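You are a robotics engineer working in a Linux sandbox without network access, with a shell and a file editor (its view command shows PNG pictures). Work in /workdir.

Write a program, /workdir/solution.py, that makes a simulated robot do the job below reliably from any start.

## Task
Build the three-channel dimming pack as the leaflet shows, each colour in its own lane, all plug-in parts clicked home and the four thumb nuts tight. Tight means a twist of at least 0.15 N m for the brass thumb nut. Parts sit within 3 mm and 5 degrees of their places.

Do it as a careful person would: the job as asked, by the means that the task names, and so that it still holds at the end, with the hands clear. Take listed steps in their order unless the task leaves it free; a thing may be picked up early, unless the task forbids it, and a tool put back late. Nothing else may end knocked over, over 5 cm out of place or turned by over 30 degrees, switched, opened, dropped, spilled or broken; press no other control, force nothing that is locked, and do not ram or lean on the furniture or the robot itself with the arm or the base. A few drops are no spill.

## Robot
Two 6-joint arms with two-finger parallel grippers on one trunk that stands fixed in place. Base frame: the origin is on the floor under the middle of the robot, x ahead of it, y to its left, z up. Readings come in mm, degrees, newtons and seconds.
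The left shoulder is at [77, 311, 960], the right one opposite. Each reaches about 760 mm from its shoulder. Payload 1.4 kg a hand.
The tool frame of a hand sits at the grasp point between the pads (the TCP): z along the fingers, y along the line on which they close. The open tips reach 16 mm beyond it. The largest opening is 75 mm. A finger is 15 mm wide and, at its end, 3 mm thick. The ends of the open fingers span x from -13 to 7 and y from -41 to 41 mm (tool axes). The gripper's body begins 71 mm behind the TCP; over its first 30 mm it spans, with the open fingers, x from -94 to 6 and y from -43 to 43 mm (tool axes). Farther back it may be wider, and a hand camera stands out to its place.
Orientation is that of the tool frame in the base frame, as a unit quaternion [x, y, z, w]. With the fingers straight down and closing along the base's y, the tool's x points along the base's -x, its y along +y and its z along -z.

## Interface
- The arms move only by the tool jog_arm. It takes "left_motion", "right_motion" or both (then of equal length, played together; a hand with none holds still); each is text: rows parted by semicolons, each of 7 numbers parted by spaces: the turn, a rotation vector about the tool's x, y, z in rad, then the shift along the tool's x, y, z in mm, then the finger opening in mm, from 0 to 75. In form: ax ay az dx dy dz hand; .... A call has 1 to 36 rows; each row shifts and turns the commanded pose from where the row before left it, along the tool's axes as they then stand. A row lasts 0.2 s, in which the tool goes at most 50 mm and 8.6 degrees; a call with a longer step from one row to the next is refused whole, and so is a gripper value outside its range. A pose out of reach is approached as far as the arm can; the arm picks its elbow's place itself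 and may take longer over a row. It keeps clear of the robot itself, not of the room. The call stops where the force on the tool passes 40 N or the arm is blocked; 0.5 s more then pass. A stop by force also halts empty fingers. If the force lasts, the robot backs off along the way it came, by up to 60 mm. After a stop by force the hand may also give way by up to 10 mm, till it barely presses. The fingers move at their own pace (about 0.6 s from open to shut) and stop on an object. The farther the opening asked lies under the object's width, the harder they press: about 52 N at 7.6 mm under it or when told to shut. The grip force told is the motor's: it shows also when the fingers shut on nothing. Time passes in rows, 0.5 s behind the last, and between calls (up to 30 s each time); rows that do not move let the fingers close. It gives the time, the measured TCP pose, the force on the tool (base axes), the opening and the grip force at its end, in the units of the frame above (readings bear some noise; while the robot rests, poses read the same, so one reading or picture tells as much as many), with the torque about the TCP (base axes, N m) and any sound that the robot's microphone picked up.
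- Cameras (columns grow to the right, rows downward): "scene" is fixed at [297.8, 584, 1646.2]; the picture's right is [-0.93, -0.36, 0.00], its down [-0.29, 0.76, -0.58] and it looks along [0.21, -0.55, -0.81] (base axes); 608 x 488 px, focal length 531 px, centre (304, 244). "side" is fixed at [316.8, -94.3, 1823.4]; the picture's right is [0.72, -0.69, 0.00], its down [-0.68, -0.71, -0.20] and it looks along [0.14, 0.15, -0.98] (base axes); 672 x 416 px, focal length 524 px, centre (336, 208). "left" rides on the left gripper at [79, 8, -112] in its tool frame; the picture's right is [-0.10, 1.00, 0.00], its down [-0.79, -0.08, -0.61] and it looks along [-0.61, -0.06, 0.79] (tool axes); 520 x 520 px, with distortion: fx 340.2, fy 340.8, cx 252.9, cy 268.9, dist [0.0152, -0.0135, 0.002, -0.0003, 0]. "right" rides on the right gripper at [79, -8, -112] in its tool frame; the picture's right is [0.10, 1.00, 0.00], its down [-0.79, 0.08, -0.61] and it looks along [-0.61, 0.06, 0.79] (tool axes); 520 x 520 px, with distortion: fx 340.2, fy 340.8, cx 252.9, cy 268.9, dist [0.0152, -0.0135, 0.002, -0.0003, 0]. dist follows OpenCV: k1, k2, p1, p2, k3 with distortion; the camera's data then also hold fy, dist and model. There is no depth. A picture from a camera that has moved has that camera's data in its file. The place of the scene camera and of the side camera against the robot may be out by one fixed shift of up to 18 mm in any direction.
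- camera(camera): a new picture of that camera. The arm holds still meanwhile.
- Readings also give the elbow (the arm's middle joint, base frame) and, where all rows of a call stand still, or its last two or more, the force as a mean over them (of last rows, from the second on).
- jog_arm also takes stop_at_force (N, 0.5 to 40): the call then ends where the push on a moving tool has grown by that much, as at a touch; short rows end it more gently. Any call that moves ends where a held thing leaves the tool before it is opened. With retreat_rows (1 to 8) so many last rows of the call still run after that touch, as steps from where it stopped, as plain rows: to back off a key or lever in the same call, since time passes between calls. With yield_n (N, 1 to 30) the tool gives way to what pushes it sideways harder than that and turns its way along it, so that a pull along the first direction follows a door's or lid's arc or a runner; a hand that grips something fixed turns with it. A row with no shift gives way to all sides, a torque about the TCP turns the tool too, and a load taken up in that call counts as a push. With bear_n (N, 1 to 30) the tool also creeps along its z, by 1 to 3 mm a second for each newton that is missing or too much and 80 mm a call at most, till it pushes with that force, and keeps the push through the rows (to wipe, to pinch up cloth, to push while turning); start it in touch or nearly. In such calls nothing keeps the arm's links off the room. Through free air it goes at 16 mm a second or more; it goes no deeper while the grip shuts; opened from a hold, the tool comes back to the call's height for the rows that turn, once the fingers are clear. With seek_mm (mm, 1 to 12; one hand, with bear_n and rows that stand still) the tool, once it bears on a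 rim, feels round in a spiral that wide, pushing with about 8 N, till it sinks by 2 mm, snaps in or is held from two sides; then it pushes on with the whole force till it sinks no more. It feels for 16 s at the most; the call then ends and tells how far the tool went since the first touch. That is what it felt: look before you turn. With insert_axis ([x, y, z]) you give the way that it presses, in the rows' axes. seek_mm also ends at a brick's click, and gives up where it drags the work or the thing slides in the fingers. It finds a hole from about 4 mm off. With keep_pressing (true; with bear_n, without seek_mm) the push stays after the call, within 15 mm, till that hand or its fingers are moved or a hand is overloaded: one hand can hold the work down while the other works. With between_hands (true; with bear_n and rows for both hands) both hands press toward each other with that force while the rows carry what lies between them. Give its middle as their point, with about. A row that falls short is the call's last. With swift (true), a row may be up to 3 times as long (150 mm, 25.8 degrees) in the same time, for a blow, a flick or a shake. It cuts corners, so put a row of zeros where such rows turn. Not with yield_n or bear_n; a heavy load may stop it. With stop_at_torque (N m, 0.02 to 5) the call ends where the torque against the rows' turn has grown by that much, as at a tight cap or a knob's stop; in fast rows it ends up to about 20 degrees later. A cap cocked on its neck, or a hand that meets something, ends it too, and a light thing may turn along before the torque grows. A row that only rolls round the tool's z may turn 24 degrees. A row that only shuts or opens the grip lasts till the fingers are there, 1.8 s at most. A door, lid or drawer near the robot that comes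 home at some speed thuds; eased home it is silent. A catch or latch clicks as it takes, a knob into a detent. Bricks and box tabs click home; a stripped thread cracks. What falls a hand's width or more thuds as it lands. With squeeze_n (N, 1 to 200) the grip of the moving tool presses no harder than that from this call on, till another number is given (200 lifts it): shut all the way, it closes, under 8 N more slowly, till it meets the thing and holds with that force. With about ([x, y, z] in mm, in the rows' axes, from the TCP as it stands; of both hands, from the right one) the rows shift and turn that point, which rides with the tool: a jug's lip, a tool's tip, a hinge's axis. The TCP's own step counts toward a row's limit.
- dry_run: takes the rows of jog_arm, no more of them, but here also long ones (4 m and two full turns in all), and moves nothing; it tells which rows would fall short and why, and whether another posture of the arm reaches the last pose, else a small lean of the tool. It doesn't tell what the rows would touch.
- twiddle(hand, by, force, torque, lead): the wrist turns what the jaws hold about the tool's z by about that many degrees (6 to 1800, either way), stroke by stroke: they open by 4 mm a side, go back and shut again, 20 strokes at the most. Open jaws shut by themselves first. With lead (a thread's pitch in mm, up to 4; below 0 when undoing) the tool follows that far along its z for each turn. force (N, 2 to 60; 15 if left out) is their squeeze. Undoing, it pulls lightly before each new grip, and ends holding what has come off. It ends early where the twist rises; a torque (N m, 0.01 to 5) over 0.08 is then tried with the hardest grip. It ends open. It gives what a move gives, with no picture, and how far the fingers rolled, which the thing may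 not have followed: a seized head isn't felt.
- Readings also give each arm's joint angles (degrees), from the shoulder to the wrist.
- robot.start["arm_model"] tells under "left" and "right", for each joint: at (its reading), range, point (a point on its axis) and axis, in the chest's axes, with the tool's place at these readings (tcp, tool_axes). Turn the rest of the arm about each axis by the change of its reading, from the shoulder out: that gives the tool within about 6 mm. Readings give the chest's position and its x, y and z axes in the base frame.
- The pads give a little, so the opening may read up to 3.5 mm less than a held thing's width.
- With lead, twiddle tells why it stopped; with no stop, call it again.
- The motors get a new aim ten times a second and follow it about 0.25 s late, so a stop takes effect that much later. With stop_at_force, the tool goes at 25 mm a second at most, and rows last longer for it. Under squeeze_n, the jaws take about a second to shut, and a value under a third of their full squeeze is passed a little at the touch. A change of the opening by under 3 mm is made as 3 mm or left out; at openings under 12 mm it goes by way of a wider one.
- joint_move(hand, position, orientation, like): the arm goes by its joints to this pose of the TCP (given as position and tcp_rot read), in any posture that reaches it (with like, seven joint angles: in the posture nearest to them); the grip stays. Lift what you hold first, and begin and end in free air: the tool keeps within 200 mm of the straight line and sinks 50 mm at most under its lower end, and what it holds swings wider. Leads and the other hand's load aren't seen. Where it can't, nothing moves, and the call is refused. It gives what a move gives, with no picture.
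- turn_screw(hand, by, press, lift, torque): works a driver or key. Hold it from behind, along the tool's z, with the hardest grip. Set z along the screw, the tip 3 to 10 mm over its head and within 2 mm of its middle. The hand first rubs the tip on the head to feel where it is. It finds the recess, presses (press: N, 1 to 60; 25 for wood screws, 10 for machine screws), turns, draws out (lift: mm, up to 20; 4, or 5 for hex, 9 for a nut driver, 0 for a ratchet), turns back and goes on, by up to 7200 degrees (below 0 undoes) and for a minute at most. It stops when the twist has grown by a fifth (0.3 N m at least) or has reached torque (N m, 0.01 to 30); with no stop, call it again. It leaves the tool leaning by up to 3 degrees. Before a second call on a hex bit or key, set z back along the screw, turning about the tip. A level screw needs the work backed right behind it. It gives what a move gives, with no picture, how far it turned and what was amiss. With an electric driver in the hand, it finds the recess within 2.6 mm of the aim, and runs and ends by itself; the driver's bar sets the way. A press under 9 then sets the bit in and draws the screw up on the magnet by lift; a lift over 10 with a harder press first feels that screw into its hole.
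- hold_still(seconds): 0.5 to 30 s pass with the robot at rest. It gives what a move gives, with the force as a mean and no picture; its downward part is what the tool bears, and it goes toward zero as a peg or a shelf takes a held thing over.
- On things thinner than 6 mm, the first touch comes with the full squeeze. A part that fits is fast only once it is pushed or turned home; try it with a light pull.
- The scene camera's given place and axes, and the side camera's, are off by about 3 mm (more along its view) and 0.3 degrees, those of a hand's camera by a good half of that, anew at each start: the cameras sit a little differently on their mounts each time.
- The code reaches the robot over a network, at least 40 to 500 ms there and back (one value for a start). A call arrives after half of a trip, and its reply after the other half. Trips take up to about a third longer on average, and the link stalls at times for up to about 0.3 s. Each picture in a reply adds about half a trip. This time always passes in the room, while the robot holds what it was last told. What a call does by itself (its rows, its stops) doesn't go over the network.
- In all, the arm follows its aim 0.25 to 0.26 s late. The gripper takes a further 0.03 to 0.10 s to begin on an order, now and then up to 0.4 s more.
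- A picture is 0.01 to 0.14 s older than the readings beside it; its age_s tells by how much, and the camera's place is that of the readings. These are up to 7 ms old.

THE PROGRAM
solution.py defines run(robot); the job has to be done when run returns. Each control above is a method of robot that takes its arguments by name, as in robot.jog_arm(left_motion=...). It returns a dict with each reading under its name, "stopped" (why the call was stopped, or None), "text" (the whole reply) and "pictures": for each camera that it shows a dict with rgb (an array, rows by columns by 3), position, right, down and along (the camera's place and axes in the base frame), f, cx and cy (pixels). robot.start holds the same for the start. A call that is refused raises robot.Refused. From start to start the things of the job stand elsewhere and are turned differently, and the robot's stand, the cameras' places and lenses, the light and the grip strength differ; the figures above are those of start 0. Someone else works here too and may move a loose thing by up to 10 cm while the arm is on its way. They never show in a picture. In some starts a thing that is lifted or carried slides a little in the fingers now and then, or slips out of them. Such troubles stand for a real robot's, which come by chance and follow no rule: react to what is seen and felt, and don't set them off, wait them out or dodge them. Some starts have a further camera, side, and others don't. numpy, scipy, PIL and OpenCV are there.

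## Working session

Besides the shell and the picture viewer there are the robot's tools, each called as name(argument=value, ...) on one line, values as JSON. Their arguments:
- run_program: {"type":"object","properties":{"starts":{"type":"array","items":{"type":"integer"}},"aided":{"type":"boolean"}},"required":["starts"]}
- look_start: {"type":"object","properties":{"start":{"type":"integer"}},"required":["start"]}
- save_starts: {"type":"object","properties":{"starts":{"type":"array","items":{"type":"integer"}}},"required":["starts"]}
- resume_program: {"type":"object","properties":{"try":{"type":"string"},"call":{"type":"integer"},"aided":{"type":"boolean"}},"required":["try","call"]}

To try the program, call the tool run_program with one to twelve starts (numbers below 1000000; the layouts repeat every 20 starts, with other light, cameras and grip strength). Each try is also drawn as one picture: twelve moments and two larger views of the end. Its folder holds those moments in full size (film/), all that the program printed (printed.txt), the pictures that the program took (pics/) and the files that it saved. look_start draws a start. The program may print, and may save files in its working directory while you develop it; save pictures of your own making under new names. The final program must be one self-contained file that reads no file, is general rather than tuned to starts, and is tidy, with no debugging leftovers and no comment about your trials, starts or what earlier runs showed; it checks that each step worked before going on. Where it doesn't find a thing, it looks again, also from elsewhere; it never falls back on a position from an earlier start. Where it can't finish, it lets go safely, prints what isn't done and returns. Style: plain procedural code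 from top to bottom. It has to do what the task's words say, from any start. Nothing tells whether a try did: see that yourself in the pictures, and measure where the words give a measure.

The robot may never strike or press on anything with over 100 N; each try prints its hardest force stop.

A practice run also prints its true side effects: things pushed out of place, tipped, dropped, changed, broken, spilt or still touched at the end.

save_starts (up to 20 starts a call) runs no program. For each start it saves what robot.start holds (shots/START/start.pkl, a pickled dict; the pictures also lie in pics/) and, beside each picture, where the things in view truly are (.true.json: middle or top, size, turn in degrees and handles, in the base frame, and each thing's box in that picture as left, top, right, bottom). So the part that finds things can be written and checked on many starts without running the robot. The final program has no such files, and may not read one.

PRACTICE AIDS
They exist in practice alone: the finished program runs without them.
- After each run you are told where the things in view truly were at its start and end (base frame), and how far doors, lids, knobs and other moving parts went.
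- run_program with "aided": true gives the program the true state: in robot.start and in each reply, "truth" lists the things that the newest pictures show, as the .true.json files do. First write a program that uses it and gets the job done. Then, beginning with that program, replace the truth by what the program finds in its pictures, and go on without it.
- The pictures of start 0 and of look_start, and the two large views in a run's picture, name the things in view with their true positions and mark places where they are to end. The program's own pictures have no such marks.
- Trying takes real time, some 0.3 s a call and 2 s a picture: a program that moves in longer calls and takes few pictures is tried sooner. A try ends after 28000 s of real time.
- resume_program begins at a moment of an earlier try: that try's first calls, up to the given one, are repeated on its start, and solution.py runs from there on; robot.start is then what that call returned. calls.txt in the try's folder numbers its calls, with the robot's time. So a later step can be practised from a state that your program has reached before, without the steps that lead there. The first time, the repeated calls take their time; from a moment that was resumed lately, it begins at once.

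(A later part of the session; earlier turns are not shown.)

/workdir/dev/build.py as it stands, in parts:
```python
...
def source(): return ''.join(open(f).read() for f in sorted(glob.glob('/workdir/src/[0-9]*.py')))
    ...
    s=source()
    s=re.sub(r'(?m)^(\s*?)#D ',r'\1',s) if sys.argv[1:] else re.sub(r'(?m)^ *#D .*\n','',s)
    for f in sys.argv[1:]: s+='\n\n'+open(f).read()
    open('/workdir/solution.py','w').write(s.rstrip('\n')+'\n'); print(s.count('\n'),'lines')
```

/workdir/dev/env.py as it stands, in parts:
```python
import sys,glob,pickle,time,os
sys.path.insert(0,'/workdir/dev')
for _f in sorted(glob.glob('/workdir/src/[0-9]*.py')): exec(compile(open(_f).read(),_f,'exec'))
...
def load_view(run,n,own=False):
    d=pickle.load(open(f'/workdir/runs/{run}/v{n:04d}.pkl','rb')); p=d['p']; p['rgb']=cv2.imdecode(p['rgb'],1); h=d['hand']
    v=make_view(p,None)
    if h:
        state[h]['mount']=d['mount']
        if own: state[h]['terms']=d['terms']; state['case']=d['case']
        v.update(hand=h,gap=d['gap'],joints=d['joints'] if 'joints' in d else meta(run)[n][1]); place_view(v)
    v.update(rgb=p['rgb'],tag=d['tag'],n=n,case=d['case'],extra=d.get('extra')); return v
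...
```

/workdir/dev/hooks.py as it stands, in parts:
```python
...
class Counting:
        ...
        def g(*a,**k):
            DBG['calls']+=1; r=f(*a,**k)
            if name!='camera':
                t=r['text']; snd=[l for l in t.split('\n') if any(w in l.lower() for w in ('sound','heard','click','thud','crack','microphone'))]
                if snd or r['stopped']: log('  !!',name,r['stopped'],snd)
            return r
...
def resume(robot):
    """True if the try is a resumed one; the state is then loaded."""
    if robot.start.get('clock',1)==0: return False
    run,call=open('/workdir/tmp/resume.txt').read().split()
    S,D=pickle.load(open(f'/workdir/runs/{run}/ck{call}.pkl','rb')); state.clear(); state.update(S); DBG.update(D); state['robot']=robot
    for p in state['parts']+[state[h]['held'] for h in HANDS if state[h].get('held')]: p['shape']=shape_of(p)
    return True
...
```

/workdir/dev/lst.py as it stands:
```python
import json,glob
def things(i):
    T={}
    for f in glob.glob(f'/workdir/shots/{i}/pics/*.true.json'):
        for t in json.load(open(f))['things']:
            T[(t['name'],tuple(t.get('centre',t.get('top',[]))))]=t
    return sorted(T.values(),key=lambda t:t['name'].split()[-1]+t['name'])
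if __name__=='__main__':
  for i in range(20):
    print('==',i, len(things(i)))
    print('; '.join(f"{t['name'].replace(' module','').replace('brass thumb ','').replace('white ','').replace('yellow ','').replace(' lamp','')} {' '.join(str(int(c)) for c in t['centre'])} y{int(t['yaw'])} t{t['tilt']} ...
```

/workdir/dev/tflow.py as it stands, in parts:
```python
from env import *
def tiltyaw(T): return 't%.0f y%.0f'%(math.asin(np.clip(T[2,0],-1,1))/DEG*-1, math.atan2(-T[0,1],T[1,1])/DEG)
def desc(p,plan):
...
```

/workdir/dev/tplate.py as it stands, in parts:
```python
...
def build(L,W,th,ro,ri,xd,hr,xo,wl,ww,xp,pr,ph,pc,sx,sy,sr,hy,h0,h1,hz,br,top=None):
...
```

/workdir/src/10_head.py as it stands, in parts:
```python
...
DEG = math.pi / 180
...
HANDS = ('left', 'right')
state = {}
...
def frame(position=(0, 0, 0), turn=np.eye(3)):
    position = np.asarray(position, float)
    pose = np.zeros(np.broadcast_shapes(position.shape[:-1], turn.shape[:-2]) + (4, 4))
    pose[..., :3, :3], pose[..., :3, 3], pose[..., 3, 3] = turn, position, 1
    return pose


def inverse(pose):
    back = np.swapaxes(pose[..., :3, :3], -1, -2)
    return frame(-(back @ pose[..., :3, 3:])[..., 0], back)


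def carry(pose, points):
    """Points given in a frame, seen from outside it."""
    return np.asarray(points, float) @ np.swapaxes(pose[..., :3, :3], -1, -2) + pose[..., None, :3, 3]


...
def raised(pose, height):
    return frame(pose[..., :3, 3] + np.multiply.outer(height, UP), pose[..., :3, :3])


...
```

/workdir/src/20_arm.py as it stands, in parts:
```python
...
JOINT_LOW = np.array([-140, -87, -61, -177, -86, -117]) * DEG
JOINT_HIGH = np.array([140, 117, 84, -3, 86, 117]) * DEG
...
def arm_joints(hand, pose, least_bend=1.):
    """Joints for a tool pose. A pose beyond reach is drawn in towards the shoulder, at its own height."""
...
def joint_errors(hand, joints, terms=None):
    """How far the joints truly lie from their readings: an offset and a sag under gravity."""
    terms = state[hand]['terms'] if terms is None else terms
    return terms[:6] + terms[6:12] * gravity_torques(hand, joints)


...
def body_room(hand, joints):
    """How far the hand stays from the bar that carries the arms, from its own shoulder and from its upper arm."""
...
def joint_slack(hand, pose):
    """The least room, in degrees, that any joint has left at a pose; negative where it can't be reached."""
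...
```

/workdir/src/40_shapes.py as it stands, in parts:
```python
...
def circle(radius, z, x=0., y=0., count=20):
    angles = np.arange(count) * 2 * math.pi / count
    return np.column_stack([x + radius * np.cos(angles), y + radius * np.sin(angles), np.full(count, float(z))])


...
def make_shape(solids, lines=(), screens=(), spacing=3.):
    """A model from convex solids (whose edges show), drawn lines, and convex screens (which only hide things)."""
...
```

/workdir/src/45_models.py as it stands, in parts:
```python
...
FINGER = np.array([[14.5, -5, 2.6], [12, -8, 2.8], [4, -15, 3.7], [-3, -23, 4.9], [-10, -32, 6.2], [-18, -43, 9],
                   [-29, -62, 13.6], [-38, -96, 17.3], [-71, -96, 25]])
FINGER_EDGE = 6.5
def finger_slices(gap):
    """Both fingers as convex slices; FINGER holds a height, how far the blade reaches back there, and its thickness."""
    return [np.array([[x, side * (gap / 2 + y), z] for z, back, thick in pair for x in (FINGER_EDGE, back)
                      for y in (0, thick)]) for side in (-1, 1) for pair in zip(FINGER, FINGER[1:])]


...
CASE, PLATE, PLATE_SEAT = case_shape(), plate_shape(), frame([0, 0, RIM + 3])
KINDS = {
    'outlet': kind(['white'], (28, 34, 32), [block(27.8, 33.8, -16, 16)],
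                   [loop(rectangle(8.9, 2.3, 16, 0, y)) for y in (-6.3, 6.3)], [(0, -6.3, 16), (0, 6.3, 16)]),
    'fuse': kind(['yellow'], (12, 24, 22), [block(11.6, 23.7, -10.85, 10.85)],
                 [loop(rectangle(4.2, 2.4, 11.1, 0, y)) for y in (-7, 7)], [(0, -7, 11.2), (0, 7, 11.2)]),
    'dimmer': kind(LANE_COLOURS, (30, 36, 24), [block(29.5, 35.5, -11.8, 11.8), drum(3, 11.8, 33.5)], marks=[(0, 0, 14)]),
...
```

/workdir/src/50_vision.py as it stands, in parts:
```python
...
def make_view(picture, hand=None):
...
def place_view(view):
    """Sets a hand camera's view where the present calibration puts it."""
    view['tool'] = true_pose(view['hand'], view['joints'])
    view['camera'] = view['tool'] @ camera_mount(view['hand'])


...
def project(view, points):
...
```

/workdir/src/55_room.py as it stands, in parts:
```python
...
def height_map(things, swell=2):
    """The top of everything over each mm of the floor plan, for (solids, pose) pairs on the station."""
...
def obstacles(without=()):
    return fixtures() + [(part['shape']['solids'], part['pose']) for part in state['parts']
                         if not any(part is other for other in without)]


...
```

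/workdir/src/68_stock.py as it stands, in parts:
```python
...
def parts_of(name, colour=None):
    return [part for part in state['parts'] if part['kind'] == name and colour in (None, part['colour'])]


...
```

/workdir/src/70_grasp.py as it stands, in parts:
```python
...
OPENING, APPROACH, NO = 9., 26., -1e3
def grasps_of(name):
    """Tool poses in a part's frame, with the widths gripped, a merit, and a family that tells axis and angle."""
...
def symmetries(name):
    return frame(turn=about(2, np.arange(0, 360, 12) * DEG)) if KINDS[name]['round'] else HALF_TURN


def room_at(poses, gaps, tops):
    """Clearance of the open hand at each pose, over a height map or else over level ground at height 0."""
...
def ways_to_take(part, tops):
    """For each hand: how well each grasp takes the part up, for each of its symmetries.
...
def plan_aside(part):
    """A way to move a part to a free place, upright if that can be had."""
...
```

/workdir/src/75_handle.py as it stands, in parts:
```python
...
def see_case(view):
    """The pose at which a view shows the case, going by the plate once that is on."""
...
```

```bash
cd /workdir && grep -v "refit\|creep\|line_up\|found\|case match\|twist\|  end \|drag \|press .* J2 [0-9.]* $\|^stops\|heard: snap" runs/035_start21/log.txt | sed 's/score.*sunk [-0-9.]* (/(/' | cut -c1-170 | awk -F'[[ ]' '$2<1500' | head -150
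```

```text
[90 c50 v23] case [463.42   2.1   -0.01] start 21
[90 c50 v23] CK 50 calibrated
[164 c93 v44] CK 93 surveyed
[187 c99 v47]   examined white outlet [-120.2   74.4    7.2] tilt 0 score 0.86 lead 0.16 marks 0.98 sunk -1.25 3 views
[187 c99 v47] aside ('right', np.float64(34.0), '3.8', 't4 y123', 't4 y60', array([-170. ,   70. ,    6.5]))
[206 c109 v48]     shut 33.3 for 34.0 52.6
[238 c127 v53]   examined yellow fuse [-122.    27.8   -3.2] tilt 89 score 0.65 lead 0.17 marks 0.00 sunk -0.49 3 views
[238 c127 v53] aside ('right', np.float64(24.0), '1.1', 't53 y89', 't-30 y-60', array([-170.  ,  -42.  ,    1.35]))
[260 c139 v54]     shut 22.9 for 24.0 52.7
[282 c151 v57] hook left t-0 y-1 53.41879348152315
[309 c169 v58] DRAWN [ 3.88 -0.9   0.    0.    0.    0.05]
[309 c169 v58] CK 169 drawn
[320 c175 v61]   examined white outlet [-122.3   67.3    7.2] tilt 0 score 0.97 lead 0.14 marks 0.98 sunk -1.18 3 views
[320 c175 v61] plan white outlet [-122.3   67.3    7.2] tilt 0 ('left', 34.0, '1.7', 't8 y60', 't8 y-1', True)
[333 c183 v62]     shut 33.3 for 34.0 53.1
[350 c193 v66]   LANDED outlet [-0.21  0.13  4.67  0.01 -0.04 -0.04]
[358 c196 v66]     press 20 J2 6.7 snap
[358 c197 v67]   HOME outlet [-0.16  0.12  0.9   0.02 -0.5  -0.01]
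[363 c200 v67] CK 200 FITTED outlet white
[372 c206 v70]   examined white outlet [107.4 247.3   6.8] tilt 1 score 0.91 lead 0.15 marks 0.98 sunk -0.27 3 views
[372 c206 v70] plan white outlet [107.4 247.3   6.8] tilt 1 ('left', 28.0, '1.5', 't8 y-91', 't8 y-90', True)
[385 c212 v71]     shut 27.0 for 28.0 52.9
[405 c224 v76]   LANDED outlet [ 0.08  1.26  5.27  0.12 -0.01  0.41]
[413 c227 v76]     press 20 J2 7.2 snap
[413 c228 v77]   HOME outlet [ 0.01  1.3   1.89 -2.37 -0.28  0.38]
[418 c231 v77] CK 231 FITTED outlet white
[428 c237 v80]   examined white outlet [108.2 317.5   6.6] tilt 1 score 0.93 lead 0.15 marks 0.98 sunk 0.22 3 views
[428 c237 v80] plan white outlet [108.2 317.5   6.6] tilt 1 ('left', 34.0, '1.0', 't16 y-1', 't16 y-0', True)
[443 c247 v81]     shut 32.9 for 34.0 52.6
[471 c263 v88]   LANDED outlet [ 0.09  0.06  4.35  0.17  0.89 -0.01]
[476 c265 v88]     press 16 J2 6.3 snap
[476 c266 v89]   HOME outlet [ 0.12  0.09  1.18  0.16  0.05 -0.11]
[481 c269 v89] CK 269 FITTED outlet white
[495 c276 v92]   examined yellow fuse [-120.9  -43.2    1.8] tilt 0 score 0.75 lead 0.12 marks 0.95 sunk -0.90 3 views
[495 c276 v92] plan yellow fuse [-120.9  -43.2    1.8] tilt 0 ('left', 12.0, '0.9', 't-0 y30', 't-0 y-91', True)
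[514 c286 v93]     shut 11.1 for 12.0 53.2
[532 c296 v97]   LANDED fuse [ 0.26  1.59  6.47  1.58  0.12 -0.09]
[539 c299 v98]   LANDED fuse [0.24 1.96 5.94 1.66 0.04 0.01]
[547 c302 v98]     press 20 J2 6.2 snap
[547 c303 v99]   HOME fuse [ 0.26  2.06  2.35  2.17  0.42 -0.08]
[552 c306 v99] CK 306 FITTED fuse yellow
[582 c320 v106]   examined yellow fuse [ 40.9 151.5  -3.6] tilt 91 score 0.73 lead 0.10 marks 0.88 sunk 0.28 7 views
[582 c320 v106] plan yellow fuse [ 40.9 151.5  -3.6] tilt 91 ('left', 24.0, '-0.5', 't51 y-50', 't-31 y60', False)
[600 c332 v107]     shut 22.9 for 24.0 53.0
[625 c345 v112]   examined yellow fuse [ 39.2 158.5   0.8] tilt 0 score 0.84 lead 0.11 marks 0.89 sunk 1.18 3 views
[625 c345 v112] plan yellow fuse [ 39.2 158.5   0.8] tilt 0 ('left', 12.0, '0.7', 't0 y-31', 't-0 y-91', True)
[639 c354 v113]     shut 11.1 for 12.0 52.9
[666 c370 v120]   LANDED fuse [ 0.2   1.24  5.56  0.69 -0.02  0.21]
[671 c372 v120]     press 16 J2 5.4 snap
[671 c373 v121]   HOME fuse [ 0.11  1.53  1.73  0.87 -0.31  0.04]
[676 c376 v121] CK 376 FITTED fuse yellow
[686 c382 v124]   examined yellow fuse [-85.5 314.6  -3.4] tilt 89 score 0.78 lead 0.17 marks 0.00 sunk 0.04 3 views
[686 c382 v124] plan yellow fuse [-85.5 314.6  -3.4] tilt 89 ('left', 24.0, '0.3', 't-29 y30', 't54 y-100', False)
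[700 c391 v125]     shut 22.9 for 24.0 53.0
[724 c406 v130]   examined yellow fuse [-122.2  131.3    1.6] tilt 1 score 0.89 lead 0.12 marks 0.98 sunk -0.16 3 views
[724 c406 v130] plan yellow fuse [-122.2  131.3    1.6] tilt 1 ('right', 12.0, '0.9', 't0 y-10', 't-0 y89', True)
[744 c417 v131]     shut 11.1 for 12.0 53.1
[762 c427 v135]   LANDED fuse [ 0.07 -0.4   3.99 -0.27 -0.11 -0.14]
[786 c437 v136]   LANDED fuse [ 0.13 -0.7   4.16 -0.42  0.16 -0.13]
[790 c439 v136]   !! jog_arm stopped in row 7 (right hand): the force on the tool passed its limit at 42 N (the readings are from after the stop); the commanded pose is n
[792 c440 v136]   !! jog_arm stopped in row 6 (right hand): the force on the tool passed its limit at 45 N (the readings are from after the stop); the commanded pose is n
[804 c446 v137]   LANDED fuse [ 0.02 -0.91  4.69 -0.84 -0.36  0.17]
[807 c448 v137]   !! jog_arm stopped in row 7 (right hand): the force on the tool passed its limit at 42 N (the readings are from after the stop); the commanded pose is n
[810 c449 v137]   !! jog_arm stopped in row 7 (right hand): the force on the tool passed its limit at 46 N (the readings are from after the stop); the commanded pose is n
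[812 c449 v137] TROUBLE the fuse did not go home
[812 c449 v137] CK 449 trouble
[849 c471 v142]   examined yellow fuse [-103.2  149.6    2.1] tilt 142 score -0.76 lead 0.04 marks 0.00 sunk 1.26 3 views
[938 c521 v166]   examined yellow fuse [-66.3 160.8   1.5] tilt 0 score 0.83 lead 0.11 marks 0.92 sunk -0.15 3 views
[938 c521 v166] plan yellow fuse [-66.3 160.8   1.5] tilt 0 ('left', 12.0, '0.4', 't8 y8', 't8 y-91', True)
[949 c529 v167]     shut 11.1 for 12.0 52.9
[974 c543 v173]   LANDED fuse [ 0.21  1.54  5.32  1.39  0.   -0.13]
[980 c545 v173]     press 16 J2 6.0 snap
[980 c546 v174]   HOME fuse [ 0.23  1.8   2.52  2.06  0.21 -0.08]
[985 c549 v174] CK 549 FITTED fuse yellow
[993 c555 v177]   examined red dimmer [ 97.4 163.7   6. ] tilt 89 score 0.72 lead 0.26 marks 0.00 sunk -1.01 3 views
[993 c555 v177] plan red dimmer [ 97.4 163.7   6. ] tilt 89 ('left', 36.0, '2.4', 't19 y27', 't18 y80', False)
[1003 c560 v178]     shut 35.1 for 36.0 53.3
[1026 c574 v183]   examined red dimmer [ 84.6 156.2   5.1] tilt 90 score 0.77 lead 0.30 marks 0.87 sunk 0.55 3 views
[1026 c574 v183] plan red dimmer [ 84.6 156.2   5.1] tilt 90 ('left', 36.0, '2.5', 't54 y-100', 't-33 y80', False)
[1043 c583 v184]     shut 35.1 for 36.0 52.9
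[1069 c596 v189]   examined red dimmer [ 86.7 157.8   1.9] tilt 0 score 0.71 lead 0.39 marks 0.46 sunk 1.02 3 views
[1069 c596 v189] plan red dimmer [ 86.7 157.8   1.9] tilt 0 ('left', 36.0, '1.7', 't0 y80', 't-0 y-1', True)
[1080 c603 v190]     shut 35.1 for 36.0 53.1
[1098 c613 v194]   LANDED dimmer [-0.2   0.02  4.45  0.07 -0.07 -0.09]
[1108 c617 v194]     press 24 J2 6.9 snap
[1108 c618 v195]   HOME dimmer [-0.31  0.11  0.15  0.1  -0.28  0.06]
[1113 c621 v195] CK 621 FITTED dimmer red
[1123 c627 v198]   examined green dimmer [-11.1 187.    5. ] tilt 90 score 0.60 lead 0.23 marks 0.00 sunk 0.69 3 views
[1123 c627 v198] plan green dimmer [-11.1 187.    5. ] tilt 90 ('left', 36.0, '1.3', 't-22 y16', 't56 y20', False)
[1135 c634 v199]     shut 35.1 for 36.0 53.3
[1160 c649 v204]   examined green dimmer [-19.9 182.7   2.2] tilt 1 score 0.59 lead 0.30 marks -0.07 sunk 0.77 3 views
[1160 c649 v204] plan green dimmer [-19.9 182.7   2.2] tilt 1 ('left', 36.0, '1.6', 't1 y19', 't-0 y-1', True)
[1173 c658 v205]     shut 35.1 for 36.0 52.8
[1190 c668 v209]   LANDED dimmer [-0.36  0.16  3.82  0.09  0.34  0.18]
[1197 c671 v209]     press 20 J2 6.4 snap
[1197 c672 v210]   HOME dimmer [-0.39  0.14  0.45  0.63  0.56  0.28]
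[1202 c675 v210] CK 675 FITTED dimmer green
[1212 c681 v213]   examined blue dimmer [-181.7  309.4    0.8] tilt 90 score 0.71 lead 0.33 marks 0.87 sunk -1.47 3 views
[1212 c681 v213] plan blue dimmer [-181.7  309.4    0.8] tilt 90 score 0.71 lead 0.33 marks 0.87 sunk -1.47 None
[1227 c687 v216]   examined blue dimmer [-182.1  309.5    1.1] tilt 90 score 0.68 lead 0.33 marks 0.87 sunk -1.78 3 views
[1227 c687 v216] plan blue dimmer [-182.1  309.5    1.1] tilt 90 score 0.68 lead 0.33 marks 0.87 sunk -1.78 None
[1241 c693 v219]   examined blue dimmer [-182.2  309.4    1.4] tilt 90 score 0.67 lead 0.33 marks 0.87 sunk -2.08 3 views
[1241 c693 v219] plan blue dimmer [-182.2  309.4    1.4] tilt 90 score 0.67 lead 0.33 marks 0.87 sunk -2.08 None
[1256 c699 v222]   examined blue dimmer [-182.3  308.8    1. ] tilt 90 score 0.69 lead 0.33 marks 0.86 sunk -1.72 3 views
[1256 c699 v222] plan blue dimmer [-182.3  308.8    1. ] tilt 90 score 0.69 lead 0.33 marks 0.86 sunk -1.72 None
[1271 c705 v225]   examined blue dimmer [-182.   309.3    1.6] tilt 90 score 0.69 lead 0.33 marks 0.87 sunk -2.29 3 views
[1271 c705 v225] plan blue dimmer [-182.   309.3    1.6] tilt 90 score 0.69 lead 0.33 marks 0.87 sunk -2.29 None
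[1286 c711 v228]   examined blue dimmer [-181.5  309.4    0.7] tilt 90 score 0.68 lead 0.34 marks 0.86 sunk -1.30 3 views
[1286 c711 v228] plan blue dimmer [-181.5  309.4    0.7] tilt 90 score 0.68 lead 0.34 marks 0.86 sunk -1.30 None
[1301 c717 v231]   examined blue dimmer [-182.   309.3    1.4] tilt 90 score 0.70 lead 0.34 marks 0.87 sunk -2.09 3 views
[1301 c717 v231] plan blue dimmer [-182.   309.3    1.4] tilt 90 score 0.70 lead 0.34 marks 0.87 sunk -2.09 None
[1316 c723 v234]   examined blue dimmer [-181.6  308.9    1.5] tilt 90 score 0.67 lead 0.31 marks 0.86 sunk -2.09 3 views
[1316 c723 v234] plan blue dimmer [-181.6  308.9    1.5] tilt 90 score 0.67 lead 0.31 marks 0.86 sunk -2.09 None
[1331 c729 v237]   examined blue dimmer [-181.8  309.3    0.2] tilt 90 score 0.70 lead 0.33 marks 0.87 sunk -0.85 3 views
[1331 c729 v237] plan blue dimmer [-181.8  309.3    0.2] tilt 90 score 0.70 lead 0.33 marks 0.87 sunk -0.85 None
[1346 c735 v240]   examined blue dimmer [-181.8  309.2    0.9] tilt 90 score 0.68 lead 0.33 marks 0.87 sunk -1.57 3 views
[1346 c735 v240] plan blue dimmer [-181.8  309.2    0.9] tilt 90 score 0.68 lead 0.33 marks 0.87 sunk -1.57 None
[1360 c741 v243]   examined blue dimmer [-181.9  309.7    0.7] tilt 90 score 0.70 lead 0.34 marks 0.87 sunk -1.39 3 views
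[1360 c741 v243] plan blue dimmer [-181.9  309.7    0.7] tilt 90 score 0.70 lead 0.34 marks 0.87 sunk -1.39 None
[1375 c747 v246]   examined blue dimmer [-182.   309.3    0.9] tilt 90 score 0.70 lead 0.32 marks 0.86 sunk -1.53 3 views
[1375 c747 v246] plan blue dimmer [-182.   309.3    0.9] tilt 90 score 0.70 lead 0.32 marks 0.86 sunk -1.53 None
[1375 c747 v246] TROUBLE no blue dimmer could be taken up
[1375 c747 v246] CK 747 trouble
[1397 c759 v250]   examined blue dimmer [-181.9  308.3    0.7] tilt 90 score 0.70 lead 0.31 marks 0.86 sunk -1.36 3 views
[1397 c759 v250] plan blue dimmer [-181.9  308.3    0.7] tilt 90 score 0.70 lead 0.31 marks 0.86 sunk -1.36 None
[1412 c765 v253]   examined blue dimmer [-182.   308.5    0.6] tilt 90 score 0.70 lead 0.33 marks 0.87 sunk -1.25 3 views
[1412 c765 v253] plan blue dimmer [-182.   308.5    0.6] tilt 90 score 0.70 lead 0.33 marks 0.87 sunk -1.25 None
[1426 c771 v256]   examined blue dimmer [-182.1  308.2    1.3] tilt 90 score 0.69 lead 0.32 marks 0.86 sunk -1.94 3 views
[1426 c771 v256] plan blue dimmer [-182.1  308.2    1.3] tilt 90 score 0.69 lead 0.32 marks 0.86 sunk -1.94 None
[1441 c777 v259]   examined blue dimmer [-182.3  308.6    1.2] tilt 90 score 0.71 lead 0.34 marks 0.86 sunk -1.89 3 views
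[1441 c777 v259] plan blue dimmer [-182.3  308.6    1.2] tilt 90 score 0.71 lead 0.34 marks 0.86 sunk -1.89 None
[1456 c783 v262]   examined blue dimmer [-181.9  308.5    1.1] tilt 90 score 0.67 lead 0.32 marks 0.86 sunk -1.75 3 views
[1456 c783 v262] plan blue dimmer [-181.9  308.5    1.1] tilt 90 score 0.67 lead 0.32 marks 0.86 sunk -1.75 None
[1471 c789 v265]   examined blue dimmer [-181.8  308.5    1. ] tilt 90 score 0.69 lead 0.33 marks 0.86 sunk -1.59 3 views
[1471 c789 v265] plan blue dimmer [-181.8  308.5    1. ] tilt 90 score 0.69 lead 0.33 marks 0.86 sunk -1.59 None
[1486 c795 v268]   examined blue dimmer [-182.2  308.5    1.6] tilt 90 score 0.69 lead 0.33 marks 0.87 sunk -2.23 3 views
[1486 c795 v268] plan blue dimmer [-182.2  308.5    1.6] tilt 90 score 0.69 lead 0.33 marks 0.87 sunk -2.23 None
```

```bash
cd /workdir && for d in runs/011_* runs/028_* runs/033_* runs/035_*; do a=$(stat -c %Y $d/solution.py); b=$(stat -c %Y $d/log.txt 2>/dev/null); echo $d $((b-a)) s real, sim $(tail -1 $d/calls.txt); done; ps aux --sort=-%cpu | head -5; free -m
```

```text
runs/011_start1 378 s real, sim 252 361.8 s camera
runs/011_start13 75 s real, sim 50 68.7 s camera
runs/011_start14 431 s real, sim 252 437.3 s camera
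runs/011_start16 408 s real, sim 251 405.3 s camera
runs/011_start19 381 s real, sim 251 372.1 s camera
runs/011_start2 364 s real, sim 250 362.4 s camera
runs/011_start5 398 s real, sim 251 391.5 s camera
runs/011_start6 460 s real, sim 251 494.9 s camera
runs/011_start8 382 s real, sim 250 386.7 s camera
runs/011_start9 428 s real, sim 251 438.2 s camera
runs/028_start13 895 s real, sim 559 855.5 s jog_arm
runs/028_start19 394 s real, sim 224 329.8 s jog_arm
runs/033_start21 417 s real, sim 296 535.3 s jog_arm
runs/033_start22 365 s real, sim 264 450.4 s jog_arm
runs/035_start21 2753 s real, sim 1221 2495.1 s jog_arm
runs/035_start22 5427 s real, sim 1700 3238.8 s jog_arm
USER       PID %CPU %MEM    VSZ   RSS TTY      STAT START   TIME COMMAND
agent     6681  7.6  0.0   5836  3096 ?        S    12:22   0:00 bash /dev/fd/3
root         1  0.2  0.3  65944 13620 ?        S<Ll 04:58   1:18 /process_api --firecracker-init --addr 0.0.0.0:2024 --max-ws-buffer-size 32768 --block-local-connections --log-vsock-port 5002 --control-vsock-port 5001 --listen-vsock-port 2024 --tcp-readiness-only --auth-required
root      6633  0.1  0.0      0     0 ?        I    12:21   0:00 [kdamond.0]
               total        used        free      shared  buff/cache   available
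Mem:            3984         305        3749          13         107        3679
Swap:              0           0           0
```

```bash
cd /workdir && for d in runs/011_*; do echo $d $(date -d @$(stat -c %Y $d/solution.py) +%T) $(date -d @$(stat -c %Y $d/log.txt) +%T); done | sort -k2; nproc
```

```text
runs/011_start14 06:06:38 06:13:49
runs/011_start19 06:06:40 06:13:01
runs/011_start5 06:06:40 06:13:18
runs/011_start16 06:06:40 06:13:28
runs/011_start13 06:06:58 06:08:13
runs/011_start2 06:06:59 06:13:03
runs/011_start6 06:07:01 06:14:41
runs/011_start9 06:07:03 06:14:11
runs/011_start1 06:07:17 06:13:35
runs/011_start8 06:07:20 06:13:42
2
```

```bash
cd /workdir/dev && cat env.py | head -40; cat > ck.py <<'E'
"""Loads the program with a checkpoint's state."""
import sys,pickle,os,re,time,glob
sys.path.insert(0,'/workdir/dev'); import build
exec(compile(re.sub(r'(?m)^ *#D .*\n','',build.source()),'solution','exec'))
np.set_printoptions(precision=2,suppress=True,linewidth=200)
U6=np.array([1,1,1,DEG,DEG,DEG])
def shape_of(part): return PLATE if part['kind']=='plate' else KINDS[part['kind']]['shape']
def tiltyaw(T): return 't%.0f y%.0f'%(math.asin(np.clip(T[2,0],-1,1))/DEG*-1, math.atan2(-T[0,1],T[1,1])/DEG)
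def load(run,call):
    S,D=pickle.load(open(f'/workdir/runs/{run}/ck{call}.pkl','rb')); state.clear(); state.update(S)
    for p in state['parts']+[state[h]['held'] for h in HANDS if state[h].get('held')]: p['shape']=shape_of(p)
def loadview(run,n):
    """A saved view, with the state of that moment."""
    d=pickle.load(open(f'/workdir/runs/{run}/v{n:04d}.pkl','rb')); p=dict(d['p']); p['rgb']=cv2.imdecode(p['rgb'],1); h=d['hand']; x=d['extra']
    state.setdefault(h,{}).update(terms=d['terms'],mount=d['mount'],grey=x['grey'],held=x['held'] and dict(x['held'],shape=shape_of(x['held'])))
    state.update(case=d['case'],parts=[dict(q,shape=shape_of(q)) for q in x['parts']],numbers=x['numbers'])
    v=make_view(p); v.update(hand=h,joints=d['joints'],gap=d['gap']); place_view(v); return v
E
cat > t31.py <<'E'
from ck import *
load('035_start21',747)
p=parts_of('dimmer','blue')[0]; print(p['pose'])
tops=height_map(obstacles([p])); now=ways_to_take(p,tops); g=grasps_of('dimmer')
for h in HANDS:
    ok=now[h].max(0)>NO/2; print(h,ok.sum(),np.unique(g['families'][ok]))
print(plan_aside(p))
poses=(p['pose']@symmetries('dimmer')[:,None]@g['poses']).reshape(-1,4,4); gaps=np.tile(g['widths']+9,2)
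able=(poses[:,2,2]<-.55)&(np.abs(poses[:,2,1])<.8); poses=poses[able]; gaps=gaps[able]
room=room_at(poses,gaps,tops); hand='left'
true = arm_joints(hand, frame(-state[hand]['terms'][18:]) @ poses); read = true - joint_errors(hand, true)
sl=np.minimum(read - JOINT_LOW, JOINT_HIGH - read)/DEG; br=body_room(hand,read); ok=room>1.2
k=np.argsort(-np.minimum(sl.min(1),br/3)*ok-1e3*ok)[:600:40]
for j in k: print(tiltyaw(poses[j]),(read[j]/DEG).round(0),'room %.1f body %.1f'%(room[j],br[j]), joint_slack(hand,raised(poses[j],26.)).round(1))
E
python3 t31.py
```

```text
import sys,glob,pickle,time,os
sys.path.insert(0,'/workdir/dev')
for _f in sorted(glob.glob('/workdir/src/[0-9]*.py')): exec(compile(open(_f).read(),_f,'exec'))
np.set_printoptions(precision=2,suppress=True,linewidth=200)
MOUNT = {'left': frame([79.05, 7.48, -112.22], rotation([-.49662, -.54671, 1.60173])),
         'right': frame([78.84, -7.73, -112.17], rotation([-.53429, -.48357, 1.4158]))}
def fresh():
    for h in HANDS: state[h]=dict(terms=USUAL_TERMS.copy(),droop=np.zeros(6),gap=75.,mount=MOUNT[h],sightings=[],grey=np.array([125.,122,115]))
    state.update(parts=[],numbers=np.r_[USUAL_TERMS,USUAL_TERMS,np.zeros(3)])
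fresh()
exec(open('/workdir/dev/draw.py').read())
from lst import things
U6=np.array([1,1,1,DEG,DEG,DEG])
DATA={0:'010_start0',**{i:f'011_start{i}' for i in (1,2,5,6,8,9,14,16,19)}}
def load_state(run,name='state.pkl'):
    state.update(pickle.load(open(f'/workdir/runs/{run}/{name}','rb')))
def meta(run):
    f=f'/workdir/runs/{run}/meta.pkl'
    if not os.path.exists(f):
        M={}; sw={}
        for g in sorted(glob.glob(f'/workdir/runs/{run}/v*.pkl')):
            d=pickle.load(open(g,'rb')); h=d['hand']; J=d.get('joints')
            if h and J is None:
                J=arm_joints(h,picture_pose(d['p'])@inverse(d['mount'])); J[0]=sw[h]=np.clip(sw.get(h,J[0]),J[0]-BACKLASH,J[0]+BACKLASH)
            M[int(g[-8:-4])]=(d['tag'],J)
        pickle.dump(M,open(f,'wb'))
    return pickle.load(open(f,'rb'))
def load_view(run,n,own=False):
    d=pickle.load(open(f'/workdir/runs/{run}/v{n:04d}.pkl','rb')); p=d['p']; p['rgb']=cv2.imdecode(p['rgb'],1); h=d['hand']
    v=make_view(p,None)
    if h:
        state[h]['mount']=d['mount']
        if own: state[h]['terms']=d['terms']; state['case']=d['case']
        v.update(hand=h,gap=d['gap'],joints=d['joints'] if 'joints' in d else meta(run)[n][1]); place_view(v)
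    v.update(rgb=p['rgb'],tag=d['tag'],n=n,case=d['case'],extra=d.get('extra')); return v
def tags(run): return {n:m[0] for n,m in meta(run).items()}
def views(run,tag): return [load_view(run,n) for n,t in tags(run).items() if t==tag]
def set_grey(run):
    for h in HANDS:
        V=[v for v in views(run,'cal') if v['hand']==h]; P=carry(state['case'],np.c_[np.full(20,-95.),np.linspace(-110,110,20),np.full(20,-10.)])
[[ -0.32   0.9   -0.3  237.66]
 [ -0.1    0.28   0.95 313.7 ]
 [  0.94   0.34  -0.   761.95]
 [  0.     0.     0.     1.  ]]
left 0 []
right 0 []
None
t-28 y-73 [-36.  28.  55. -63.  32. -28.] room 3.4 body -3.4 0.2
t-21 y-73 [-32.  18.  64. -73.  29. -36.] room 11.5 body -9.3 -3.0
t-21 y-73 [-31.  19.  65. -75.  29. -38.] room 7.2 body -11.2 -3.2
t-21 y-73 [-30.  17.  66. -75.  29. -39.] room 10.0 body -13.2 -4.3
t-13 y-73 [-29.  10.  70. -80.  24. -43.] room 9.8 body -15.2 -4.9
t-9 y-73 [-27.   7.  73. -83.  21. -46.] room 10.0 body -17.4 -5.7
t-9 y-73 [-22.   8.  76. -89.  20. -51.] room 2.5 body -19.9 -6.5
t-6 y-73 [-24.   1.  76. -85.  17. -51.] room 12.1 body -22.2 -7.1
t-2 y-73 [-19.  -0.  79. -91.  13. -56.] room 6.7 body -24.4 -7.9
t-2 y-73 [-19.  -3.  80. -88.  13. -56.] room 12.3 body -27.1 -8.6
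t2 y-73 [-15.  -7.  82. -89.   9. -61.] room 12.6 body -31.3 -9.4
t9 y-73 [ -9.  -6.  85. -97.  -0. -66.] room 1.9 body -36.0 -10.7
t9 y-73 [ -7.  -9.  85. -95.  -1. -68.] room 5.7 body -39.6 -11.6
t13 y-73 [ -6. -11.  86. -94.  -5. -69.] room 7.2 body -41.5 -12.1
t13 y107 [ -6.  -6.  83. -86.  21. 112.] room 1.5 body -42.8 -13.7
```

```bash
cd /workdir/dev && cat > t32.py <<'E'
from ck import *
for run,ns in (('035_start22',(111,112,126,127,142,143,154,155,175,176)),('035_start21',(98,99,120,121,135,136,137,173,174))):
    for n in ns:
        v=loadview(run,n); h=v['hand']; part=state[h]['held']
        try: seen=see_case(v)
        except Trouble: print('no case'); continue
        pts=carry(inverse(seen)@v['tool'],np.vstack(finger_slices(v['gap']))); low=pts[pts[:,2].argmin()]
        print(run,n,h,'lowest finger',low,'part',carry(inverse(seen)@v['tool'],[part['grip'][:3,3]])[0],'grip',part['grip'][:3,3],'gap',v['gap'])
E
python3 t32.py; cat show.py | head -40
```

```text
035_start22 111 right lowest finger [-7.14 65.78 12.88] part [ 1.16 61.66 16.72] grip [-0.43 -0.22 11.27] gap 11.0
035_start22 112 right lowest finger [-7.13 65.72 10.27] part [ 1.18 61.4  14.29] grip [-0.23 -0.23 11.08] gap 11.0
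035_start22 126 right lowest finger [-7.15 65.34 18.09] part [ 1.15 61.71 16.08] grip [-1.7  -0.21 16.99] gap 11.0
035_start22 127 right lowest finger [ 9.21 65.18 13.41] part [ 1.27 61.55 11.63] grip [-1.54 -0.21 16.8 ] gap 11.0
035_start22 142 right lowest finger [ -7.29 -14.11  10.15] part [ 3.02  0.13 12.44] grip [-3.99  0.19 14.41] gap 23.0
035_start22 143 right lowest finger [ -7.38 -14.07   9.99] part [ 2.97 -0.01 12.21] grip [-3.98  0.04 14.5 ] gap 23.0
035_start22 154 right lowest finger [-7.15 -5.54 13.39] part [ 1.1   0.34 13.87] grip [ 0.6  -0.14 14.47] gap 11.0
035_start22 155 right lowest finger [-7.17 -5.6   9.97] part [ 1.06 -0.07 10.66] grip [ 0.94 -0.14 14.31] gap 11.0
035_start22 175 right lowest finger [ -7.13 -68.1   14.13] part [  1.2  -61.61  14.72] grip [ 0.02 -0.25 14.36] gap 11.0
035_start22 176 right lowest finger [ -7.14 -68.19   9.93] part [  1.11 -62.01  10.87] grip [ 0.3  -0.17 14.07] gap 11.0
035_start21 98 left lowest finger [-6.92 57.72 12.55] part [ 1.21 63.74 16.96] grip [ 1.02 -0.01 10.11] gap 11.1
035_start21 99 left lowest finger [ 9.38 57.75  8.86] part [ 1.25 63.95 13.31] grip [ 1.23  0.   10.13] gap 11.1
035_start21 120 left lowest finger [-6.89 -4.46 14.82] part [ 1.22  0.92 16.42] grip [ 0.35 -0.02 12.93] gap 11.1
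035_start21 121 left lowest finger [-6.99  7.14 10.84] part [ 1.11  1.3  12.6 ] grip [ 0.66 -0.05 12.79] gap 11.1
035_start21 135 right lowest finger [ -7.25 -57.98   7.27] part [  1.06 -62.12  14.68] grip [-0.81 -0.18  7.15] gap 11.1
035_start21 136 right lowest finger [  9.1  -58.06   7.09] part [  1.15 -62.45  14.8 ] grip [-0.52 -0.19  6.85] gap 11.1
035_start21 137 right lowest finger [ -7.26 -58.01   7.32] part [  1.01 -62.66  15.43] grip [-0.26 -0.17  6.49] gap 11.1
035_start21 173 left lowest finger [  9.39 -53.93  11.51] part [  1.19 -60.75  16.4 ] grip [-0.78 -0.07 10.34] gap 11.1
035_start21 174 left lowest finger [  9.39 -53.83   8.73] part [  1.21 -60.41  13.56] grip [-0.51 -0.06 10.39] gap 11.1
"""show.py run n[,n..] [scale] [o=overlay l=labels] [x0,y0,x1,y1] [cols]"""
from env import *
run=sys.argv[1]; ns=eval('['+sys.argv[2]+']'); sc=float(sys.argv[3]) if len(sys.argv)>3 else 1.5; mode=sys.argv[4] if len(sys.argv)>4 else ''
box=eval(sys.argv[5]) if len(sys.argv)>5 else (60,40,460,340)
ims=[]
for n in ns:
    v=scene(run,n); held=state[v['hand']]['held']
    items=[(p['shape'],p['pose']) for p in state['parts']]+([(held['shape'],v['tool']@held['grip'])] if held else [])+([(CASE,state['case'])] if 'c' in mode else [])
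    ims.append(overlay(v,items if 'o' in mode else [],sc,box,text=f'{n}',gain=1.6 if 'g' in mode else 1))
    if 'l' in mode: ims.append(cv2.resize(PAL[colour_labels(v)][box[1]:box[3],box[0]:box[2]],None,fx=sc,fy=sc,interpolation=0))
if os.path.exists('/workdir/tmp/a.png'): os.remove('/workdir/tmp/a.png')
grid(ims,int(sys.argv[6]) if len(sys.argv)>6 else min(len(ims),max(1,int(1500/((box[2]-box[0])*sc)))))
```

```bash
cd /workdir/dev && cat lst.py | head -20; python3 - <<'E'
from lst import things
for i in range(20):
    T=things(i); T=T if isinstance(T,list) else list(T.values())
    print(i,[(t['name'].split()[-2 if 'module' in t['name'] else -1],[round(x) for x in t['middle']],round(t.get('turn',t.get('turn_deg',0)))) for t in T if t['middle'][0]<275 or t['middle'][0]>680 or abs(t['middle'][1])>420 and 'lens' not in t['name']])
E
```

```text
import json,glob
def things(i):
    T={}
    for f in glob.glob(f'/workdir/shots/{i}/pics/*.true.json'):
        for t in json.load(open(f))['things']:
            T[(t['name'],tuple(t.get('centre',t.get('top',[]))))]=t
    return sorted(T.values(),key=lambda t:t['name'].split()[-1]+t['name'])
if __name__=='__main__':
  for i in range(20):
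    print('==',i, len(things(i)))
    print('; '.join(f"{t['name'].replace(' module','').replace('brass thumb ','').replace('white ','').replace('yellow ','').replace(' lamp','')} {' '.join(str(int(c)) for c in t['centre'])} y{int(t['yaw'])} t{t['tilt']}" for t in things(i)))Traceback (most recent call last):
  File "<stdin>", line 4, in <module>
KeyError: 'middle'
```

```bash
cd /workdir/dev && python3 - <<'E'
from lst import things
for i in range(20):
    T=things(i)
    print(i,[(t['name'].replace(' module','').split()[-1],[round(x) for x in t['centre']],round(t['yaw']),t['tilt']) for t in T if t['centre'][0]<275 or t['centre'][0]>680 or abs(t['centre'][1])>420 and 'lens' not in t['name']])
E
```

```text
0 []
1 [('dimmer', [219, 326, 760], -162, 90), ('nut', [231, 173, 746], -158, 0), ('nut', [214, 234, 746], -50, 180)]
2 []
3 []
4 []
5 [('fuse', [249, 223, 757], -3, 90), ('nut', [250, 120, 757], 148, 0), ('nut', [260, 36, 757], 72, 0)]
6 []
7 [('nut', [233, 65, 749], 131, 25), ('nut', [231, 243, 746], -108, 0), ('nut', [273, 135, 757], -1, 0)]
8 []
9 [('dimmer', [225, 288, 756], 178, 129), ('nut', [235, 140, 751], -59, 49), ('nut', [274, 186, 757], 96, 0)]
10 []
11 []
12 [('nut', [255, 193, 757], 4, 0), ('nut', [235, 87, 751], -104, 50)]
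13 [('dimmer', [235, 223, 766], 164, 90), ('dimmer', [245, -95, 766], 173, 90), ('nut', [225, -147, 757], 123, 0), ('nut', [216, 63, 757], 56, 0), ('nut', [199, 114, 757], 140, 0)]
14 [('nut', [253, 35, 757], -54, 0)]
15 []
16 [('outlet', [706, 351, 754], 92, 90)]
17 [('dimmer', [247, 148, 766], -111, 90), ('nut', [261, 308, 757], 163, 0)]
18 []
19 [('fuse', [228, 398, 751], 36, 54), ('fuse', [241, 18, 757], -77, 90), ('fuse', [254, 82, 757], 118, 90), ('lens', [247, -218, 758], -28, 0), ('nut', [184, 331, 749], -65, 29), ('nut', [222, 130, 757], -124, 0), ('nut', [204, 204, 757], -115, 0)]
```

```bash
cd /workdir/dev && cat draw.py | head -40; cat > t33.py <<'E'
from ck import *
exec(open('draw.py').read())
def fshape(gap):
    L=[]
    for s in (-1,1):
        L.append(np.array([[b,s*gap/2,z] for z,b,t in FINGER[:6]]))
        L.append(np.array([[FINGER_EDGE,s*gap/2,14.5],[FINGER[0,1],s*gap/2,14.5]]))
        L.append(np.array([[FINGER_EDGE,s*(gap/2+t),z] for z,b,t in FINGER[:7]]))
        L.append(np.array([[FINGER_EDGE,s*gap/2,14.5],[FINGER_EDGE,s*(gap/2+2.6),14.5]]))
    return make_shape([],L,(),1.5)
ims=[]
for run,n in (('035_start22',30),('035_start22',38),('035_start21',30),('035_start21',38)):
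    v=loadview(run,n); v['rgb']=v['image']; sh=fshape(v['gap'])
    im=cv2.resize(np.clip(v['image'][180:420,100:420]*1.8,0,255).astype(np.uint8),None,fx=2.4,fy=2.4,interpolation=cv2.INTER_CUBIC)
    for p in (project(v,carry(v['tool'],sh['at']))-[100,180]+.5)*2.4-.5: cv2.circle(im,tuple(np.rint(p).astype(int)),1,(0,255,0),-1)
    ims.append(im)
cv2.imwrite('../tmp/a.png',np.vstack([np.hstack(ims[:2]),np.hstack(ims[2:])])[...,::-1])
E
python3 t33.py
```

```text
def overlay(view,items,scale=3,box=None,blockers=(),gain=1.,text=''):
    H,W=view['image'].shape[:2]
    if isinstance(box,(int,float)):
        c=project(view,items[0][1][:3,3]); box=(int(c[0]-box),int(c[1]-box),int(c[0]+box),int(c[1]+box))
    x0,y0,x1,y1=box or (0,0,W,min(H,330) if view['hand'] else H)
    src=np.clip(view.get('rgb',view['image'])*gain,0,255).astype(np.uint8)[:,:,::-1]
    M=np.array([[scale,0,-x0*scale],[0,scale,-y0*scale]],float)
    im=cv2.warpAffine(src,M,(int((x1-x0)*scale),int((y1-y0)*scale)),flags=cv2.INTER_CUBIC)
    for k,(shape,pose) in enumerate(items):
        e=edge_evidence(view,shape,pose,blockers,2)
        if e is None: continue
        for u in (project(view,carry(pose,shape['at'][e[3]]))-[x0,y0])*scale:
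            if abs(u).max()<1e4: cv2.circle(im,(int(u[0]*16),int(u[1]*16)),14,[(255,0,255),(255,255,0),(0,255,255)][k%3],-1,cv2.LINE_AA,4)
    if text: cv2.putText(im,text,(3,13),0,.45,(0,255,255),1)
    return im
def grid(ims,cols,out='/workdir/tmp/a.png'):
    H=max(i.shape[0] for i in ims);W=max(i.shape[1] for i in ims)
    ims=[cv2.copyMakeBorder(i,0,H-i.shape[0],0,W-i.shape[1],0) for i in ims]
    while len(ims)%cols: ims.append(np.zeros_like(ims[0]))
    cv2.imwrite(out,np.vstack([np.hstack(ims[i:i+cols]) for i in range(0,len(ims),cols)]))Traceback (most recent call last):
  File "/workdir/dev/t33.py", line 13, in <module>
    v=loadview(run,n); v['rgb']=v['image']; sh=fshape(v['gap'])
                                               ~~~~~~^^^^^^^^^^
  File "/workdir/dev/t33.py", line 10, in fshape
    return make_shape([],L,(),1.5)
  File "solution", line 349, in make_shape
    return _nx.concatenate(arrs, 0, dtype=dtype, casting=casting)
           ~~~~~~~~~~~~~~~^^^^^^^^^^^^^^^^^^^^^^^^^^^^^^^^^^^^^^^
ValueError: need at least one array to concatenate
```

View /workdir/tmp/a.png

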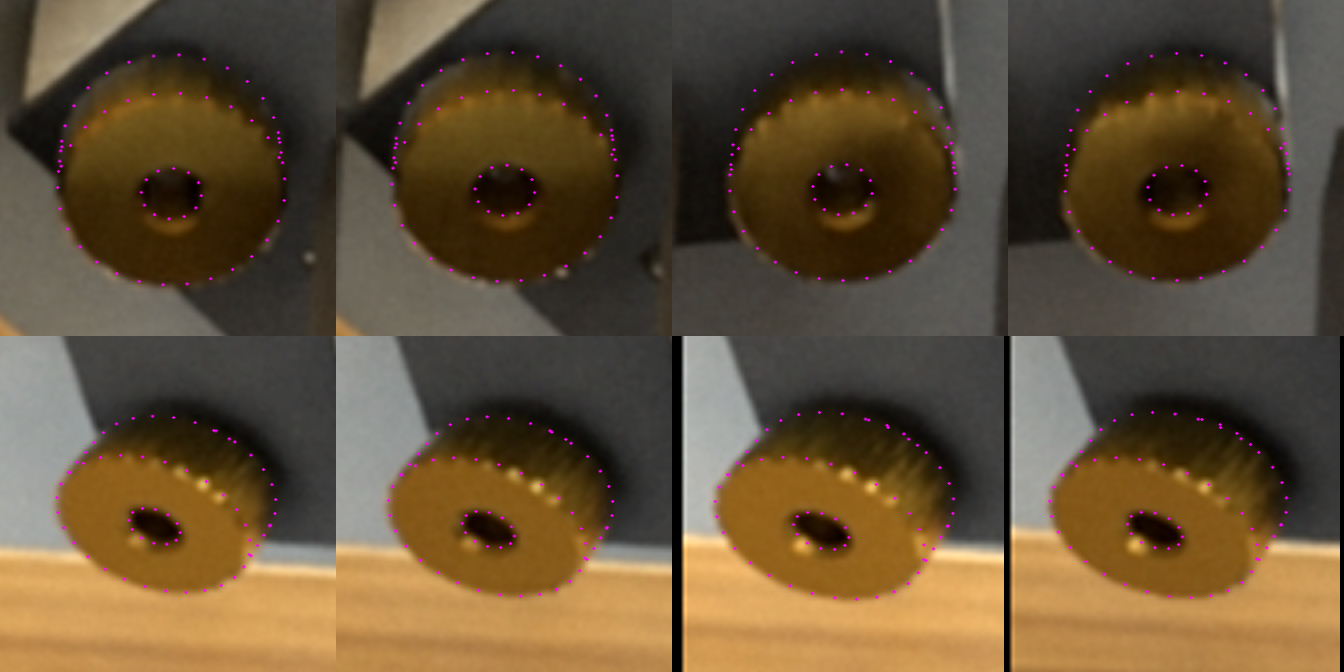

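```bash
cd /workdir/dev && sed -i 's/return make_shape(\[\],L,(),1.5)/return make_shape([],L,finger_slices(gap),1.5)/' t33.py && python3 t33.py
```

```text
(no output)
```

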